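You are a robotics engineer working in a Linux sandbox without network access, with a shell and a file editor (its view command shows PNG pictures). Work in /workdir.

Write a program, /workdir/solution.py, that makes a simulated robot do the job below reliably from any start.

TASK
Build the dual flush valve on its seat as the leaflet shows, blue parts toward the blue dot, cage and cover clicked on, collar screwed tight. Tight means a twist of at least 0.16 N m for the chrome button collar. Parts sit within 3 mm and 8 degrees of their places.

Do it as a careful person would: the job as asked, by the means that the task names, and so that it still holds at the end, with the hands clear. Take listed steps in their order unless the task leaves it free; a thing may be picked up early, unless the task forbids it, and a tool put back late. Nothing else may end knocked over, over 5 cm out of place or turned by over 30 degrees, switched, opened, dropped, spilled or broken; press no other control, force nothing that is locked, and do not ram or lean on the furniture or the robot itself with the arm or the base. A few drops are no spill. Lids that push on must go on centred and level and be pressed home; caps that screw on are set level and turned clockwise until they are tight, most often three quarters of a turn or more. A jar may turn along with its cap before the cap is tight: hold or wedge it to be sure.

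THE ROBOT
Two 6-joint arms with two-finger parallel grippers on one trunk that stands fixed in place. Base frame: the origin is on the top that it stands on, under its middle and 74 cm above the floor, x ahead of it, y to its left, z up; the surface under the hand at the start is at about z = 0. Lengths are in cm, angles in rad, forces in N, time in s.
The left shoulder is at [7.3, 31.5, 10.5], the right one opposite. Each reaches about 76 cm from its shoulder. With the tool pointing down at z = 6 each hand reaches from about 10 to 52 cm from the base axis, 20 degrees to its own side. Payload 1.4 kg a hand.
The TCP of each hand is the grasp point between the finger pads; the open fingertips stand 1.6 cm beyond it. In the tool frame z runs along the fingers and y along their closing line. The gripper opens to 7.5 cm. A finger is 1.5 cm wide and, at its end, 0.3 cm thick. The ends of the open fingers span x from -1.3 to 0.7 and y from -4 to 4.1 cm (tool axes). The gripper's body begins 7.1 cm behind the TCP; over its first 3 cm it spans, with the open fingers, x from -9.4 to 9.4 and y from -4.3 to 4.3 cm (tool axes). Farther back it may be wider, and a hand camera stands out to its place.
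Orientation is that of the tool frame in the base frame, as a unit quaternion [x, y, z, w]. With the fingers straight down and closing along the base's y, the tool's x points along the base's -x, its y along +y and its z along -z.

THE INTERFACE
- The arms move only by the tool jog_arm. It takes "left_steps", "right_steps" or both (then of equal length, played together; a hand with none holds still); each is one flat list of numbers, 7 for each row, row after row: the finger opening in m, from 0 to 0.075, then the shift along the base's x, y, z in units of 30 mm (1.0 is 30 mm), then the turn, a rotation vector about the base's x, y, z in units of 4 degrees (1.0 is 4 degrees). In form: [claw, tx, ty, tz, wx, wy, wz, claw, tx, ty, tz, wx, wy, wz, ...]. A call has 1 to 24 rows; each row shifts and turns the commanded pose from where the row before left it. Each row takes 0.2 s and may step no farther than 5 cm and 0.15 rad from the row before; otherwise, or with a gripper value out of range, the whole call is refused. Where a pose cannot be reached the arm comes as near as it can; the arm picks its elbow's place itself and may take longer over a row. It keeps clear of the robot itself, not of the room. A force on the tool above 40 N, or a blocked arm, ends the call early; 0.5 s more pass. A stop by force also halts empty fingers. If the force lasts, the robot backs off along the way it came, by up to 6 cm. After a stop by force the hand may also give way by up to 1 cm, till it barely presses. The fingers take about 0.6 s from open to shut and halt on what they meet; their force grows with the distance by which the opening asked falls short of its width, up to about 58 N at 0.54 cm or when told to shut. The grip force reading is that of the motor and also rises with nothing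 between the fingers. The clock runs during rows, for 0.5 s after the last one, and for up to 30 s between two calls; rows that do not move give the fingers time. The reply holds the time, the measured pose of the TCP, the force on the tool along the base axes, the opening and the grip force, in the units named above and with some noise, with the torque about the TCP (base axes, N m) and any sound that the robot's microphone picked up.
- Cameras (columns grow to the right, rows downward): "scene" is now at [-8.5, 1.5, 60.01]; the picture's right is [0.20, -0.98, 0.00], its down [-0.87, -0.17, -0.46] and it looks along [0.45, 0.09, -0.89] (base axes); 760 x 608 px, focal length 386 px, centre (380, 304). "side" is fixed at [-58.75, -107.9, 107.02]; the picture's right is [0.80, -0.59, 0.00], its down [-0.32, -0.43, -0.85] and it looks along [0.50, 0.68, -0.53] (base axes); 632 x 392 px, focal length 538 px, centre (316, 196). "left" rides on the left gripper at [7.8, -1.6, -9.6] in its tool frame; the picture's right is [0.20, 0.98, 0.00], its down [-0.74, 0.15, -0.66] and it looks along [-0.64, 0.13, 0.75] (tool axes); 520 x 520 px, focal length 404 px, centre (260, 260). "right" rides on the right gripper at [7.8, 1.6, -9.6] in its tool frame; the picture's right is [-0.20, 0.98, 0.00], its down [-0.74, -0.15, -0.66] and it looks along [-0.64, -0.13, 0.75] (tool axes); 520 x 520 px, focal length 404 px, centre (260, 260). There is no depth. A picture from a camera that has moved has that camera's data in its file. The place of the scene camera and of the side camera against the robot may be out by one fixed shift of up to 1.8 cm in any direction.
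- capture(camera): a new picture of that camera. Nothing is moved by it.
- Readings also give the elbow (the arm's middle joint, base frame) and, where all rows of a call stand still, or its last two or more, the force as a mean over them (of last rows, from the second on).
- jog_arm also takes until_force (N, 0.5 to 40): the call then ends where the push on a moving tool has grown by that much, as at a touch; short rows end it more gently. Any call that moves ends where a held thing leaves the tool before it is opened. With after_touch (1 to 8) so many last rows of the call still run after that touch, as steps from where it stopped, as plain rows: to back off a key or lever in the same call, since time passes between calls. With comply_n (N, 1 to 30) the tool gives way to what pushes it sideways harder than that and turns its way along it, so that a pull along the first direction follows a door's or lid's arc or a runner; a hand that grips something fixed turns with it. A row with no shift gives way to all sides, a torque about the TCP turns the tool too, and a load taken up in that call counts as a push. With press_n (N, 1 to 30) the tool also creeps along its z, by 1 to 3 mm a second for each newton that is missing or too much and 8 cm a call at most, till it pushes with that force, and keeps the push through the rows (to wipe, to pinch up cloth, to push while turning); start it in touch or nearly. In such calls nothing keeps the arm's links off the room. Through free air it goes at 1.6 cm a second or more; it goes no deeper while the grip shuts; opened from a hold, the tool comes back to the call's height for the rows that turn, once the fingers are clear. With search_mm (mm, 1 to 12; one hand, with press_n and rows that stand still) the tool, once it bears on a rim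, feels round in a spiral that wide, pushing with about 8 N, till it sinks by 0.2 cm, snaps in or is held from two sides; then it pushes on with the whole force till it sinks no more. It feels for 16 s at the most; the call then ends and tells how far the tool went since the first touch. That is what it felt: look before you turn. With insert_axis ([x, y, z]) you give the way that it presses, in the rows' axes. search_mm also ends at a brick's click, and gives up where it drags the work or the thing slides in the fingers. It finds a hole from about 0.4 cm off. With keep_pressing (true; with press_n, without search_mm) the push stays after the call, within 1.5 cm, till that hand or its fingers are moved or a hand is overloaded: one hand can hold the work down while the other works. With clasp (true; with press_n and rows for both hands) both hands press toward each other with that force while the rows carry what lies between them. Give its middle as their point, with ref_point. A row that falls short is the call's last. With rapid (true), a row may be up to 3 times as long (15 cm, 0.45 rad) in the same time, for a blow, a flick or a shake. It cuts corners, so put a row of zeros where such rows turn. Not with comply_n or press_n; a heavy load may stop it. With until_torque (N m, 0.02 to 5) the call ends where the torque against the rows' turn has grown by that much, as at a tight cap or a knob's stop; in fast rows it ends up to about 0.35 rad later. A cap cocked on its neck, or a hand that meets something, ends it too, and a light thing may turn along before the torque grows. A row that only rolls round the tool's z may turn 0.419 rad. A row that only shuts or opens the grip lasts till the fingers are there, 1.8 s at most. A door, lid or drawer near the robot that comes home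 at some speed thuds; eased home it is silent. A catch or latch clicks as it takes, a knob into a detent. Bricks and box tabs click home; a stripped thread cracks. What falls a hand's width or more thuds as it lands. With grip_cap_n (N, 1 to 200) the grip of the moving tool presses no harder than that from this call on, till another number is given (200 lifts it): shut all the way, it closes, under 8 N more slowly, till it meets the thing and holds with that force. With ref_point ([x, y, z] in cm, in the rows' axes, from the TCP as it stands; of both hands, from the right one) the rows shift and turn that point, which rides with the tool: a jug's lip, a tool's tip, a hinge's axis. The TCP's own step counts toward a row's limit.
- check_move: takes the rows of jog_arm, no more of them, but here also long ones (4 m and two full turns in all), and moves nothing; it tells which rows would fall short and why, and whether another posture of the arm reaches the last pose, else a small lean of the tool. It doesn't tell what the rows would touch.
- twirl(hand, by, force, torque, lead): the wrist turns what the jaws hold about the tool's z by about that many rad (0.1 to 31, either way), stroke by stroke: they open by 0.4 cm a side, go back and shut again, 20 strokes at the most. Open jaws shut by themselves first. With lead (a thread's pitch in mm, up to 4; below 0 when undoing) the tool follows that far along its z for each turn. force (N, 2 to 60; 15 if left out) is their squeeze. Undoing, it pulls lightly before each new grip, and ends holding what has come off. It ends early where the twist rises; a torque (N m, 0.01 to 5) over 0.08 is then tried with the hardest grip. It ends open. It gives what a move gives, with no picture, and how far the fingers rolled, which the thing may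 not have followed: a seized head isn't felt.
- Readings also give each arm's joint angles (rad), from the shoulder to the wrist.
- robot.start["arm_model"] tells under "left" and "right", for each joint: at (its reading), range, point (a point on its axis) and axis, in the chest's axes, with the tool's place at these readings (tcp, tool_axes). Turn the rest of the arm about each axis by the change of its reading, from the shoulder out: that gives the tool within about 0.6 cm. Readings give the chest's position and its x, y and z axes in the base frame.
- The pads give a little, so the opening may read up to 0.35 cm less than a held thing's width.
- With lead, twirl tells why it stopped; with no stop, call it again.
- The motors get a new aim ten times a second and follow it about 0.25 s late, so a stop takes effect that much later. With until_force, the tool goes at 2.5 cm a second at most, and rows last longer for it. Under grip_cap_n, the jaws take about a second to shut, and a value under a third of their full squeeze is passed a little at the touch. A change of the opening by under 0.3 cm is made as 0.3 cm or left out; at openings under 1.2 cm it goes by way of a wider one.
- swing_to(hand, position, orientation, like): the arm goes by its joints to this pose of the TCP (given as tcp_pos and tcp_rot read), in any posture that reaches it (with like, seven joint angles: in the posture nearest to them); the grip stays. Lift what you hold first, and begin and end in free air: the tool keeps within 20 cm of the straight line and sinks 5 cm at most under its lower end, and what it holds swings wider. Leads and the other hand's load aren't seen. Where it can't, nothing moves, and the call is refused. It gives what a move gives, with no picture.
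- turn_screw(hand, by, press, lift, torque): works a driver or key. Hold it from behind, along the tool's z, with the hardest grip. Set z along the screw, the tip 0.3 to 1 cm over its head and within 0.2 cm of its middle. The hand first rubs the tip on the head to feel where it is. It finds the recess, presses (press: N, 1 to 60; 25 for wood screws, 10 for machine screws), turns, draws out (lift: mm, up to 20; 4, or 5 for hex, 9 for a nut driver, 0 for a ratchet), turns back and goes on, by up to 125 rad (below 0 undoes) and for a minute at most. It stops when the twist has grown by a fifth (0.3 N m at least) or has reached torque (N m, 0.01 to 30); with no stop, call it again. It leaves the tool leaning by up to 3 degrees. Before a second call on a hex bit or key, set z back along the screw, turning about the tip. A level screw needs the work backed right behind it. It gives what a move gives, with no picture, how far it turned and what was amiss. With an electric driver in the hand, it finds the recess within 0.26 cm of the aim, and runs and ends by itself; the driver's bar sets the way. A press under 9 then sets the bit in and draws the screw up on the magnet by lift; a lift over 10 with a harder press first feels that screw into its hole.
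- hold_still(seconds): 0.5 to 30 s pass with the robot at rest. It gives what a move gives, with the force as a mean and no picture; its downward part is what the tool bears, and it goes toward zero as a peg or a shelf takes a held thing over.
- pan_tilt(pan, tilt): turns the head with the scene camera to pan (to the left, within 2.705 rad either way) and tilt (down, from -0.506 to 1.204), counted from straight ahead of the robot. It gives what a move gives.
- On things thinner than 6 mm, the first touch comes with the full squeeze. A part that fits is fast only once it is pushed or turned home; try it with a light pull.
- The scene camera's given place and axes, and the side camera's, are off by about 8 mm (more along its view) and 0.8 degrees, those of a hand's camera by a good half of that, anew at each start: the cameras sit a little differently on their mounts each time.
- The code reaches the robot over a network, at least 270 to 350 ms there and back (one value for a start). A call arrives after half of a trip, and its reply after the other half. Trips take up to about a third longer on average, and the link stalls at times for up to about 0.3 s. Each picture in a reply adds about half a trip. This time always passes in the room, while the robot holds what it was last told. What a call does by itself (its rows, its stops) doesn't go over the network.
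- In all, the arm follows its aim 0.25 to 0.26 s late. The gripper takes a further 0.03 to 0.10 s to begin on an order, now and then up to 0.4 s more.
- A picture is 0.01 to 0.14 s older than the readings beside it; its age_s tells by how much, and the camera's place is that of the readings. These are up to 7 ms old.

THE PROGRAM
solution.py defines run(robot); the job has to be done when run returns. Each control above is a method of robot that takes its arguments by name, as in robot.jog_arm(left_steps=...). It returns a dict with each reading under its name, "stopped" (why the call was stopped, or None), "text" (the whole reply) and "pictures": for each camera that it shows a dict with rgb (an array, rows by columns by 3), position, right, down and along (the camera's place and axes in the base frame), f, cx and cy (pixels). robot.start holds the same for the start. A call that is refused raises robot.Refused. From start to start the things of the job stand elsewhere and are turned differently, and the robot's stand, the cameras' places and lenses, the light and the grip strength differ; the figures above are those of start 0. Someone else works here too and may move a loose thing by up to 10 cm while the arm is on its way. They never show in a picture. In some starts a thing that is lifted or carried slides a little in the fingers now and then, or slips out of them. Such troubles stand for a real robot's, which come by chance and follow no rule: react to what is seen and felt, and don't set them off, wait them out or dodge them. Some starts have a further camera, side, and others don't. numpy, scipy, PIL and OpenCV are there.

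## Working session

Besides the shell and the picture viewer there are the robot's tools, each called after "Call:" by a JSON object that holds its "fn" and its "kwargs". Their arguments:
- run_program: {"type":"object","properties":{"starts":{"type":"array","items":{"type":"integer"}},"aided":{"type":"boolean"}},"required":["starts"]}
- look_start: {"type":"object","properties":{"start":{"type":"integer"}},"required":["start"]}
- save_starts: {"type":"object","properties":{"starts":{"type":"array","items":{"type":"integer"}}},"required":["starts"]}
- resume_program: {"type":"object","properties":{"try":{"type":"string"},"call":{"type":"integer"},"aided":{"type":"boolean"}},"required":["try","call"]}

Start 0 reads:
clock: 0.0
left_tcp_pos: [21.05, 51.59, 12.47]
left_tcp_rot: [-0.001, 1.0, 0.001, -0.004]
left_wrist_force: [0.4, 1.6, 0.2]
left_wrist_torque: [0.03, -0.01, -0.01]
left_gripper_width: 7.5
left_finger_force: 0.1
left_joint angles: [-0.834, 0.075, 0.0, 1.751, 1.321, 1.578, -0.831]
left_elbow: [8.71, 32.9, 36.81]
right_tcp_pos: [39.73, -29.43, 12.51]
right_tcp_rot: [0.002, 1.0, 0.006, -0.019]
right_wrist_force: [-0.1, -1.1, 1.3]
right_wrist_torque: [0.0, 0.06, 0.03]
right_gripper_width: 7.5
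right_finger_force: 0.1
right_joint angles: [0.009, 0.469, 0.0, 1.251, 1.459, 1.559, 0.012]
right_elbow: [19.89, -29.9, 34.1]
chest position: [0.01, -0.01, 10.49]
chest axes: [[1.0, 0.0, 0.0], [0.0, 1.0, 0.0], [0.0, 0.0, 1.0]]
head pan, tilt: [0.199, 1.096]
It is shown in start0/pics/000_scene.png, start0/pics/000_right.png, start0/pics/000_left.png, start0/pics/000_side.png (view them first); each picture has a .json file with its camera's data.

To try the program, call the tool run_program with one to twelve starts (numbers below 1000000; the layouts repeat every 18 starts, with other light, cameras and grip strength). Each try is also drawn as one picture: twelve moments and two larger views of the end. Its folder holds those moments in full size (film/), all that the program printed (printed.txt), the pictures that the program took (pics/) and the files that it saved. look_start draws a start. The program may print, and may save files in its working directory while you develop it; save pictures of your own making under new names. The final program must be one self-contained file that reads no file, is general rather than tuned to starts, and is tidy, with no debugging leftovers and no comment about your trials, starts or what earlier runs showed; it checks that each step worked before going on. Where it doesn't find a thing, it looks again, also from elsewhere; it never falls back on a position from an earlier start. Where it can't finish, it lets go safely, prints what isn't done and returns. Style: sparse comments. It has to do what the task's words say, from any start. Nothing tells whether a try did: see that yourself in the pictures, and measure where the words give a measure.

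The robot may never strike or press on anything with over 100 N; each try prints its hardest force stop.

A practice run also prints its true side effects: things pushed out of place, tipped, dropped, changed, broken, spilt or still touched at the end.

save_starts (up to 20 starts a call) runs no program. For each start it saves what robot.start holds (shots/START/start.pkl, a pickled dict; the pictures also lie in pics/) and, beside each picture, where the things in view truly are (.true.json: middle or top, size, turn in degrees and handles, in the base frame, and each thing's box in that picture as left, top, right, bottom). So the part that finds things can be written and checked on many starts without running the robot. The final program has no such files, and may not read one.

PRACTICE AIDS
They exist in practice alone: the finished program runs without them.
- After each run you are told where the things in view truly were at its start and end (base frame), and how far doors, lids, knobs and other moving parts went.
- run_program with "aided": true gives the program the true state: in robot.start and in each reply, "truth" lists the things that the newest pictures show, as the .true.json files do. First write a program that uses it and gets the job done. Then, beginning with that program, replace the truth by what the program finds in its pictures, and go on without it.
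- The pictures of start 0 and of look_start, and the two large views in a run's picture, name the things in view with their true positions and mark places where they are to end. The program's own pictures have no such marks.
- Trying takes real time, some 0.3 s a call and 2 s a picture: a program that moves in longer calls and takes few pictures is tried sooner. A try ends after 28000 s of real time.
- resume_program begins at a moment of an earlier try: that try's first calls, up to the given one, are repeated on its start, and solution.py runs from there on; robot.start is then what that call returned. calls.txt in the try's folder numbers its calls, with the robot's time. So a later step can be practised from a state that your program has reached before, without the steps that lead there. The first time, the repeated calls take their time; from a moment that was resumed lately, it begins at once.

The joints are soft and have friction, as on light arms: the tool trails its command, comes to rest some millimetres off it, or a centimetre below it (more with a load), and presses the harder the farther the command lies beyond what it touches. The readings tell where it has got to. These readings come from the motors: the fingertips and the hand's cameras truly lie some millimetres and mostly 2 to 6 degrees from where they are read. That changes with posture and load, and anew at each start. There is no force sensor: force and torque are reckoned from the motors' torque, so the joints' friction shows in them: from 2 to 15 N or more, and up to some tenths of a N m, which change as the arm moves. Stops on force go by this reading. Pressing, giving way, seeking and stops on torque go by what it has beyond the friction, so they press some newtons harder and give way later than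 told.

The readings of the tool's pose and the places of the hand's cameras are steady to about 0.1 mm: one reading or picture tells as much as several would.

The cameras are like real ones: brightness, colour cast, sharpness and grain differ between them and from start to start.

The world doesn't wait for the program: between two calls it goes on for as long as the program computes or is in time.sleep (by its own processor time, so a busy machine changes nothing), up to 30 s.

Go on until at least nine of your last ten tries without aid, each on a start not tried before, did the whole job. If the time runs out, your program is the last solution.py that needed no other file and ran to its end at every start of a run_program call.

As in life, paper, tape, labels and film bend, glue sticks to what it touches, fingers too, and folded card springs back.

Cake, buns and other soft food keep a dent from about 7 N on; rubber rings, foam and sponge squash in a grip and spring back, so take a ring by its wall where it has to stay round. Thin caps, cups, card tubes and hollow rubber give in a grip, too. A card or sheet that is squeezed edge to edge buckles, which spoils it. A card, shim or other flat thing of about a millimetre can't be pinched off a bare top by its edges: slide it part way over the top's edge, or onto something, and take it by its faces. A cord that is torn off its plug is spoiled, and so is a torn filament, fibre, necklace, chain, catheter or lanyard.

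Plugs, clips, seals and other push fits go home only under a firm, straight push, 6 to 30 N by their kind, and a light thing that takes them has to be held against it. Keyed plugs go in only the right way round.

```bash
cd /workdir; ls -laR . | head -60; cat start0/pics/*.json | head -150; nproc; free -g; python3 -c "import cv2, scipy, numpy; print(cv2.__version__, scipy.__version__, numpy.__version__)"
```

```text
.:
total 16
drwxr-xr-x  4 agent agent 4096 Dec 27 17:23 .
drwxr-xr-x 22 root  root  4096 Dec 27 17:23 ..
drwxr-xr-x  2 agent agent 4096 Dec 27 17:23 pics
drwxr-xr-x  3 agent agent 4096 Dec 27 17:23 start0

./pics:
total 8
drwxr-xr-x 2 agent agent 4096 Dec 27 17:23 .
drwxr-xr-x 4 agent agent 4096 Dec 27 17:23 ..

./start0:
total 12
drwxr-xr-x 3 agent agent 4096 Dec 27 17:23 .
drwxr-xr-x 4 agent agent 4096 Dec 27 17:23 ..
drwxr-xr-x 2 agent agent 4096 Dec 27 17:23 pics

./start0/pics:
total 1572
drwxr-xr-x 2 agent agent   4096 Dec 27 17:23 .
drwxr-xr-x 3 agent agent   4096 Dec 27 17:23 ..
-rw-r--r-- 1 agent agent    192 Jan  1  1970 000_left.json
-rw-r--r-- 1 agent agent 296101 Jan  1  1970 000_left.png
-rw-r--r-- 1 agent agent    195 Jan  1  1970 000_right.json
-rw-r--r-- 1 agent agent 331619 Jan  1  1970 000_right.png
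-rw-r--r-- 1 agent agent    191 Jan  1  1970 000_scene.json
-rw-r--r-- 1 agent agent 613226 Jan  1  1970 000_scene.png
-rw-r--r-- 1 agent agent    198 Jan  1  1970 000_side.json
-rw-r--r-- 1 agent agent 337124 Jan  1  1970 000_side.png
{"position": [13.39, 50.05, 22.21], "right": [-0.2055, 0.9787, 0.005], "down": [0.7445, 0.1529, 0.6499], "along": [0.6352, 0.1372, -0.76], "f": 403.7, "cx": 260.0, "cy": 260.0, "age_s": 0.028}{"position": [32.25, -27.96, 22.5], "right": [0.2064, 0.9784, 0.0051], "down": [0.763, -0.1643, 0.6253], "along": [0.6126, -0.1252, -0.7805], "f": 403.7, "cx": 260.0, "cy": 260.0, "age_s": 0.035}{"position": [-8.5, 1.5, 60.01], "right": [0.1968, -0.9804, 0.0], "down": [-0.8717, -0.175, -0.4578], "along": [0.4488, 0.0901, -0.8891], "f": 385.5, "cx": 380.0, "cy": 304.0, "age_s": 0.036}{"position": [-58.75, -107.9, 107.02], "right": [0.8047, -0.5937, 0.0], "down": [-0.3157, -0.4278, -0.8469], "along": [0.5029, 0.6815, -0.5317], "f": 538.5, "cx": 316.0, "cy": 196.0, "age_s": 0.028}2
               total        used        free      shared  buff/cache   available
Mem:               3           0           3           0           0           3
Swap:              0           0           0
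4.12.0 1.16.1 2.3.5
```

View /workdir/start0/pics/000_scene.png

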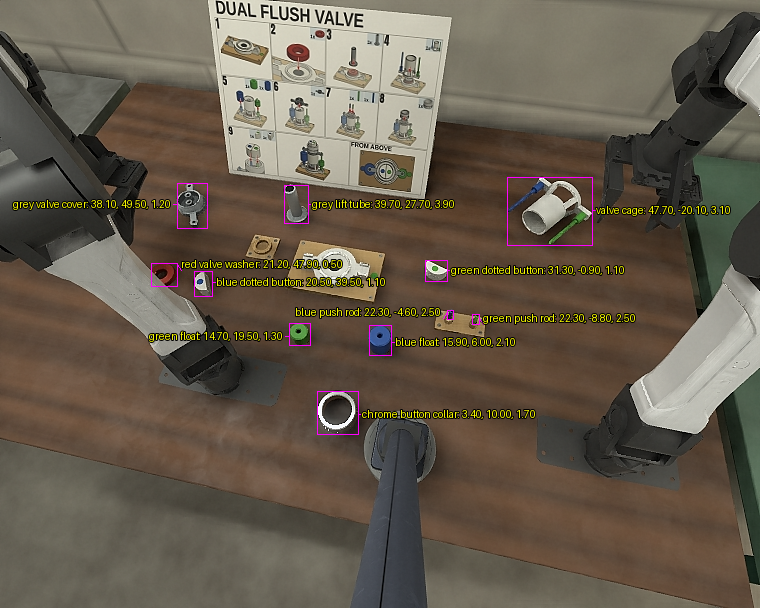

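View /workdir/start0/pics/000_right.png

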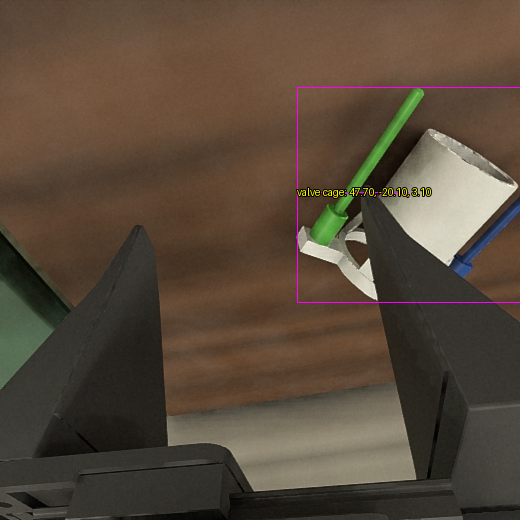

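View /workdir/start0/pics/000_left.png

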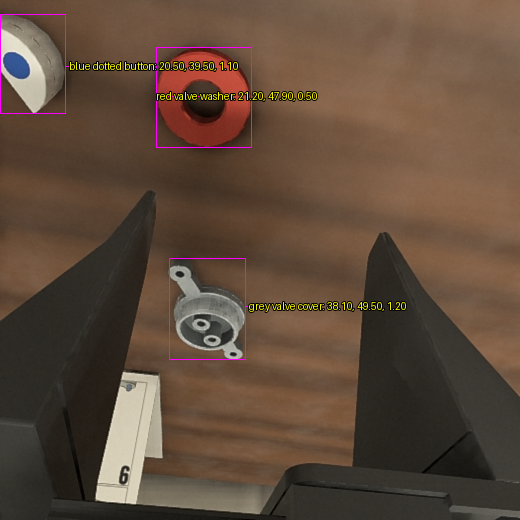

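View /workdir/start0/pics/000_side.png

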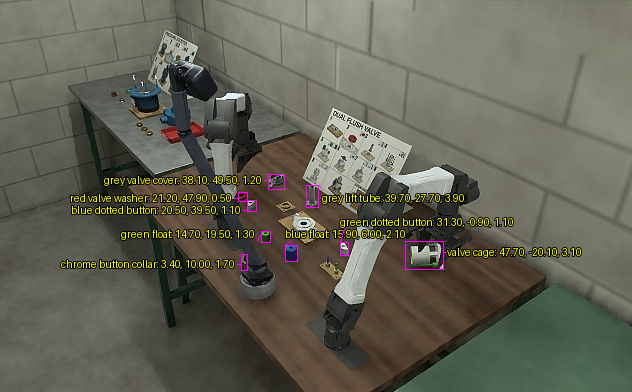

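Call:
{"fn": "save_starts", "kwargs": {"starts": [0,1,2,3,4,5,6,7,8,9,10,11,12,13,14,15,16,17]}}

```text
shots/0: start.pkl, pics/000_scene.true.json, pics/000_right.true.json, pics/000_left.true.json, pics/000_side.true.json
shots/1: start.pkl, pics/000_scene.true.json, pics/000_right.true.json, pics/000_left.true.json, pics/000_side.true.json
shots/2: start.pkl, pics/000_scene.true.json, pics/000_right.true.json, pics/000_left.true.json, pics/000_side.true.json
shots/3: start.pkl, pics/000_scene.true.json, pics/000_right.true.json, pics/000_left.true.json, pics/000_side.true.json
shots/4: start.pkl, pics/000_scene.true.json, pics/000_right.true.json, pics/000_left.true.json, pics/000_side.true.json
shots/5: start.pkl, pics/000_scene.true.json, pics/000_right.true.json, pics/000_left.true.json, pics/000_side.true.json
shots/6: start.pkl, pics/000_scene.true.json, pics/000_right.true.json, pics/000_left.true.json, pics/000_side.true.json
shots/7: start.pkl, pics/000_scene.true.json, pics/000_right.true.json, pics/000_left.true.json, pics/000_side.true.json
shots/8: start.pkl, pics/000_scene.true.json, pics/000_right.true.json, pics/000_left.true.json, pics/000_side.true.json
shots/9: start.pkl, pics/000_scene.true.json, pics/000_right.true.json, pics/000_left.true.json, pics/000_side.true.json
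shots/10: start.pkl, pics/000_scene.true.json, pics/000_right.true.json, pics/000_left.true.json, pics/000_side.true.json
shots/11: start.pkl, pics/000_scene.true.json, pics/000_right.true.json, pics/000_left.true.json, pics/000_side.true.json
shots/12: start.pkl, pics/000_scene.true.json, pics/000_right.true.json, pics/000_left.true.json, pics/000_side.true.json
shots/13: start.pkl, pics/000_scene.true.json, pics/000_right.true.json, pics/000_left.true.json, pics/000_side.true.json
shots/14: start.pkl, pics/000_scene.true.json, pics/000_right.true.json, pics/000_left.true.json, pics/000_side.true.json
shots/15: start.pkl, pics/000_scene.true.json, pics/000_right.true.json, pics/000_left.true.json, pics/000_side.true.json
shots/16: start.pkl, pics/000_scene.true.json, pics/000_right.true.json, pics/000_left.true.json, pics/000_side.true.json
shots/17: start.pkl, pics/000_scene.true.json, pics/000_right.true.json, pics/000_left.true.json, pics/000_side.true.json
```

```bash
cd /workdir; ls shots/0/pics; cat shots/0/pics/000_scene.true.json; echo; python3 -c "
import pickle
s=pickle.load(open('shots/0/start.pkl','rb'))
for k,v in s.items():
    if k=='pictures':
        for c,p in v.items(): print(c,{a:(b if a!='rgb' else b.shape) for a,b in p.items()})
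    else: print(k,':',v)
"
```

```text
000_left.json
000_left.png
000_left.true.json
000_right.json
000_right.png
000_right.true.json
000_scene.json
000_scene.png
000_scene.true.json
000_side.json
000_side.png
000_side.true.json
{"time_s": 0.0, "things": [{"name": "red valve washer", "centre": [21.2, 47.9, 0.5], "size": [4.8, 4.8, 1.0], "yaw": -165.0, "tilt": 0, "foot_top_z": [0.0, 1.0], "box": [151, 263, 177, 286]}, {"name": "grey lift tube", "centre": [39.7, 27.7, 3.9], "size": [4.2, 4.2, 7.8], "yaw": 123.0, "tilt": 0, "foot_top_z": [0.0, 7.8], "box": [284, 185, 308, 223]}, {"name": "blue float", "centre": [15.9, 6.0, 2.1], "size": [3.6, 3.6, 4.2], "yaw": -40.0, "tilt": 0, "foot_top_z": [0.0, 4.2], "box": [369, 325, 391, 355]}, {"name": "green float", "centre": [14.7, 19.5, 1.3], "size": [3.0, 3.0, 2.6], "yaw": 11.0, "tilt": 0, "foot_top_z": [0.0, 2.6], "box": [289, 323, 310, 345]}, {"name": "blue push rod", "centre": [22.3, -4.6, 2.5], "size": [0.6, 0.6, 3.8], "yaw": -90.0, "tilt": 0, "foot_top_z": [0.6, 4.4], "box": [447, 310, 453, 319]}, {"name": "blue dotted button", "centre": [20.5, 39.5, 1.1], "size": [2.0, 4.1, 2.2], "yaw": 121.0, "tilt": 0, "foot_top_z": [0.0, 2.2], "box": [194, 271, 212, 296]}, {"name": "green push rod", "centre": [22.3, -8.8, 2.5], "size": [0.6, 0.6, 3.8], "yaw": -90.0, "tilt": 0, "foot_top_z": [0.6, 4.4], "box": [472, 314, 479, 324]}, {"name": "green dotted button", "centre": [31.3, -0.9, 1.1], "size": [2.0, 4.1, 2.2], "yaw": 161.0, "tilt": 0, "foot_top_z": [0.0, 2.2], "box": [425, 260, 447, 281]}, {"name": "valve cage", "centre": [47.7, -20.1, 3.1], "size": [12.0, 7.0, 10.4], "yaw": -129.0, "tilt": 95, "foot_top_z": [-0.8, 7.1], "box": [507, 177, 592, 245]}, {"name": "grey valve cover", "centre": [38.1, 49.5, 1.2], "size": [11.6, 5.6, 2.4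], "yaw": -151.0, "tilt": 0, "foot_top_z": [0.0, 2.4], "box": [177, 183, 207, 228]}, {"name": "chrome button collar", "centre": [3.4, 10.0, 1.7], "size": [5.7, 5.7, 3.4], "yaw": 144.0, "tilt": 0, "foot_top_z": [0.0, 3.4], "box": [317, 391, 358, 434]}]}
stopped : None
text : clock: 0.0
left_tcp_pos: [21.05, 51.59, 12.47]
left_tcp_rot: [-0.001, 1.0, 0.001, -0.004]
left_wrist_force: [0.4, 1.6, 0.2]
left_wrist_torque: [0.03, -0.01, -0.01]
left_gripper_width: 7.5
left_finger_force: 0.1
left_joint angles: [-0.834, 0.075, 0.0, 1.751, 1.321, 1.578, -0.831]
left_elbow: [8.71, 32.9, 36.81]
right_tcp_pos: [39.73, -29.43, 12.51]
right_tcp_rot: [0.002, 1.0, 0.006, -0.019]
right_wrist_force: [-0.1, -1.1, 1.3]
right_wrist_torque: [0.0, 0.06, 0.03]
right_gripper_width: 7.5
right_finger_force: 0.1
right_joint angles: [0.009, 0.469, 0.0, 1.251, 1.459, 1.559, 0.012]
right_elbow: [19.89, -29.9, 34.1]
chest position: [0.01, -0.01, 10.49]
chest axes: [[1.0, 0.0, 0.0], [0.0, 1.0, 0.0], [0.0, 0.0, 1.0]]
head pan, tilt: [0.199, 1.096]
clock : 0.0
left_tcp_pos : [21.05, 51.59, 12.47]
left_tcp_rot : [-0.001, 1.0, 0.001, -0.004]
left_wrist_force : [0.4, 1.6, 0.2]
left_wrist_torque : [0.03, -0.01, -0.01]
left_gripper_width : 7.5
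left_finger_force : 0.1
left_joint angles : [-0.834, 0.075, 0.0, 1.751, 1.321, 1.578, -0.831]
left_elbow : [8.71, 32.9, 36.81]
right_tcp_pos : [39.73, -29.43, 12.51]
right_tcp_rot : [0.002, 1.0, 0.006, -0.019]
right_wrist_force : [-0.1, -1.1, 1.3]
right_wrist_torque : [0.0, 0.06, 0.03]
right_gripper_width : 7.5
right_finger_force : 0.1
right_joint angles : [0.009, 0.469, 0.0, 1.251, 1.459, 1.559, 0.012]
right_elbow : [19.89, -29.9, 34.1]
chest position : [0.01, -0.01, 10.49]
chest axes : [[1.0, 0.0, 0.0], [0.0, 1.0, 0.0], [0.0, 0.0, 1.0]]
head pan, tilt : [0.199, 1.096]
scene {'position': array([-8.5 ,  1.5 , 60.01]), 'right': array([ 0.1968, -0.9804,  0.    ]), 'down': array([-0.8717, -0.175 , -0.4578]), 'along': array([ 0.4488,  0.0901, -0.8891]), 'f': 385.5, 'cx': 380.0, 'cy': 304.0, 'age_s': 0.036, 'rgb': (608, 760, 3)}
right {'position': array([ 32.25, -27.96,  22.5 ]), 'right': array([0.2064, 0.9784, 0.0051]), 'down': array([ 0.763 , -0.1643,  0.6253]), 'along': array([ 0.6126, -0.1252, -0.7805]), 'f': 403.7, 'cx': 260.0, 'cy': 260.0, 'age_s': 0.035, 'rgb': (520, 520, 3)}
left {'position': array([13.39, 50.05, 22.21]), 'right': array([-0.2055,  0.9787,  0.005 ]), 'down': array([0.7445, 0.1529, 0.6499]), 'along': array([ 0.6352,  0.1372, -0.76  ]), 'f': 403.7, 'cx': 260.0, 'cy': 260.0, 'age_s': 0.028, 'rgb': (520, 520, 3)}
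side {'position': array([ -58.75, -107.9 ,  107.02]), 'right': array([ 0.8047, -0.5937,  0.    ]), 'down': array([-0.3157, -0.4278, -0.8469]), 'along': array([ 0.5029,  0.6815, -0.5317]), 'f': 538.5, 'cx': 316.0, 'cy': 196.0, 'age_s': 0.028, 'rgb': (392, 632, 3)}
arm_model : {'left': {'at': [-0.83392, 0.07487, 0.0, 1.75057, 1.32087, 1.5783, -0.83147], 'range': [[-2.58309, 3.01942], [-1.53589, 2.05949], [0.0, 0.0], [0.03491, 3.05433], [-1.53589, 1.53589], [0.03491, 3.10669], [-2.05949, 2.05949]], 'point': [[6.0, 30.0, -4.09], [7.35, 31.48, 0.0], [7.35, 31.48, 0.0], [8.67, 32.94, 26.33], [25.62, 51.62, 25.96], [28.25, 54.52, 18.55], [25.56, 51.6, 15.03]], 'axis': [[0.0, 0.0, -1.0], [-0.7406, 0.672, 0.0], [0.0, 0.0, 0.0], [-0.7406, 0.672, 0.0], [-0.7406, 0.672, 0.0], [0.672, 0.7406, -0.0048], [0.0088, -0.0015, 1.0]], 'slides': [False, False, False, False, False, False, False], 'tcp': [21.05, 51.61, 1.97], 'tool_axes': [[-1.0, -0.0024, 0.0088], [-0.0024, 1.0, 0.0016], [-0.0088, 0.0015, -1.0]]}, 'right': {'at': [0.00925, 0.46862, 0.0, 1.2514, 1.45944, 1.5584, 0.01274], 'range': [[-2.58309, 3.01942], [-1.53589, 2.05949], [0.0, 0.0], [0.03491, 3.05433], [-1.53589, 1.53589], [0.03491, 3.10669], [-2.05949, 2.05949]], 'point': [[6.0, -30.0, -4.09], [8.0, -29.98, 0.0], [8.0, -29.98, 0.0], [19.92, -29.87, 23.56], [45.04, -29.64, 25.85], [48.71, -29.6, 18.3], [44.63, -29.6, 14.92]], 'axis': [[0.0, 0.0, 1.0], [-0.0093, 1.0, 0.0], [0.0, 0.0, 0.0], [-0.0093, 1.0, 0.0], [-0.0093, 1.0, 0.0], [-0.9992, -0.0093, 0.0379], [-0.038, 0.012, -0.9992]], 'slides': [False, False, False, False, False, False, False], 'tcp': [39.73, -29.43, 2.0], 'tool_axes': [[-0.9993, 0.0035, 0.0381], [0.004, 0.9999, 0.0119], [-0.038, 0.012, -0.9992]]}}
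```

```bash
cd /workdir; mkdir -p v; python3 -c "
import cv2, numpy as np
ims=[cv2.imread(f'shots/{i}/pics/000_scene.png') for i in range(18)]
print([i.shape for i in ims])
for k in range(3):
    a=[cv2.resize(i,(760,608))[:500] for i in ims[6*k:6*k+6]]
    cv2.imwrite(f'v/m{k}.png',np.vstack([np.hstack(a[0:2]),np.hstack(a[2:4]),np.hstack(a[4:6])]))
cv2.imwrite('v/leaf.png',cv2.resize(ims[0][0:210,200:460],None,fx=5,fy=5,interpolation=cv2.INTER_CUBIC))
"
```

```text
[(608, 760, 3), (608, 760, 3), (608, 760, 3), (608, 760, 3), (608, 760, 3), (608, 760, 3), (608, 760, 3), (608, 760, 3), (608, 760, 3), (608, 760, 3), (608, 760, 3), (608, 760, 3), (608, 760, 3), (608, 760, 3), (608, 760, 3), (608, 760, 3), (608, 760, 3), (608, 760, 3)]
```

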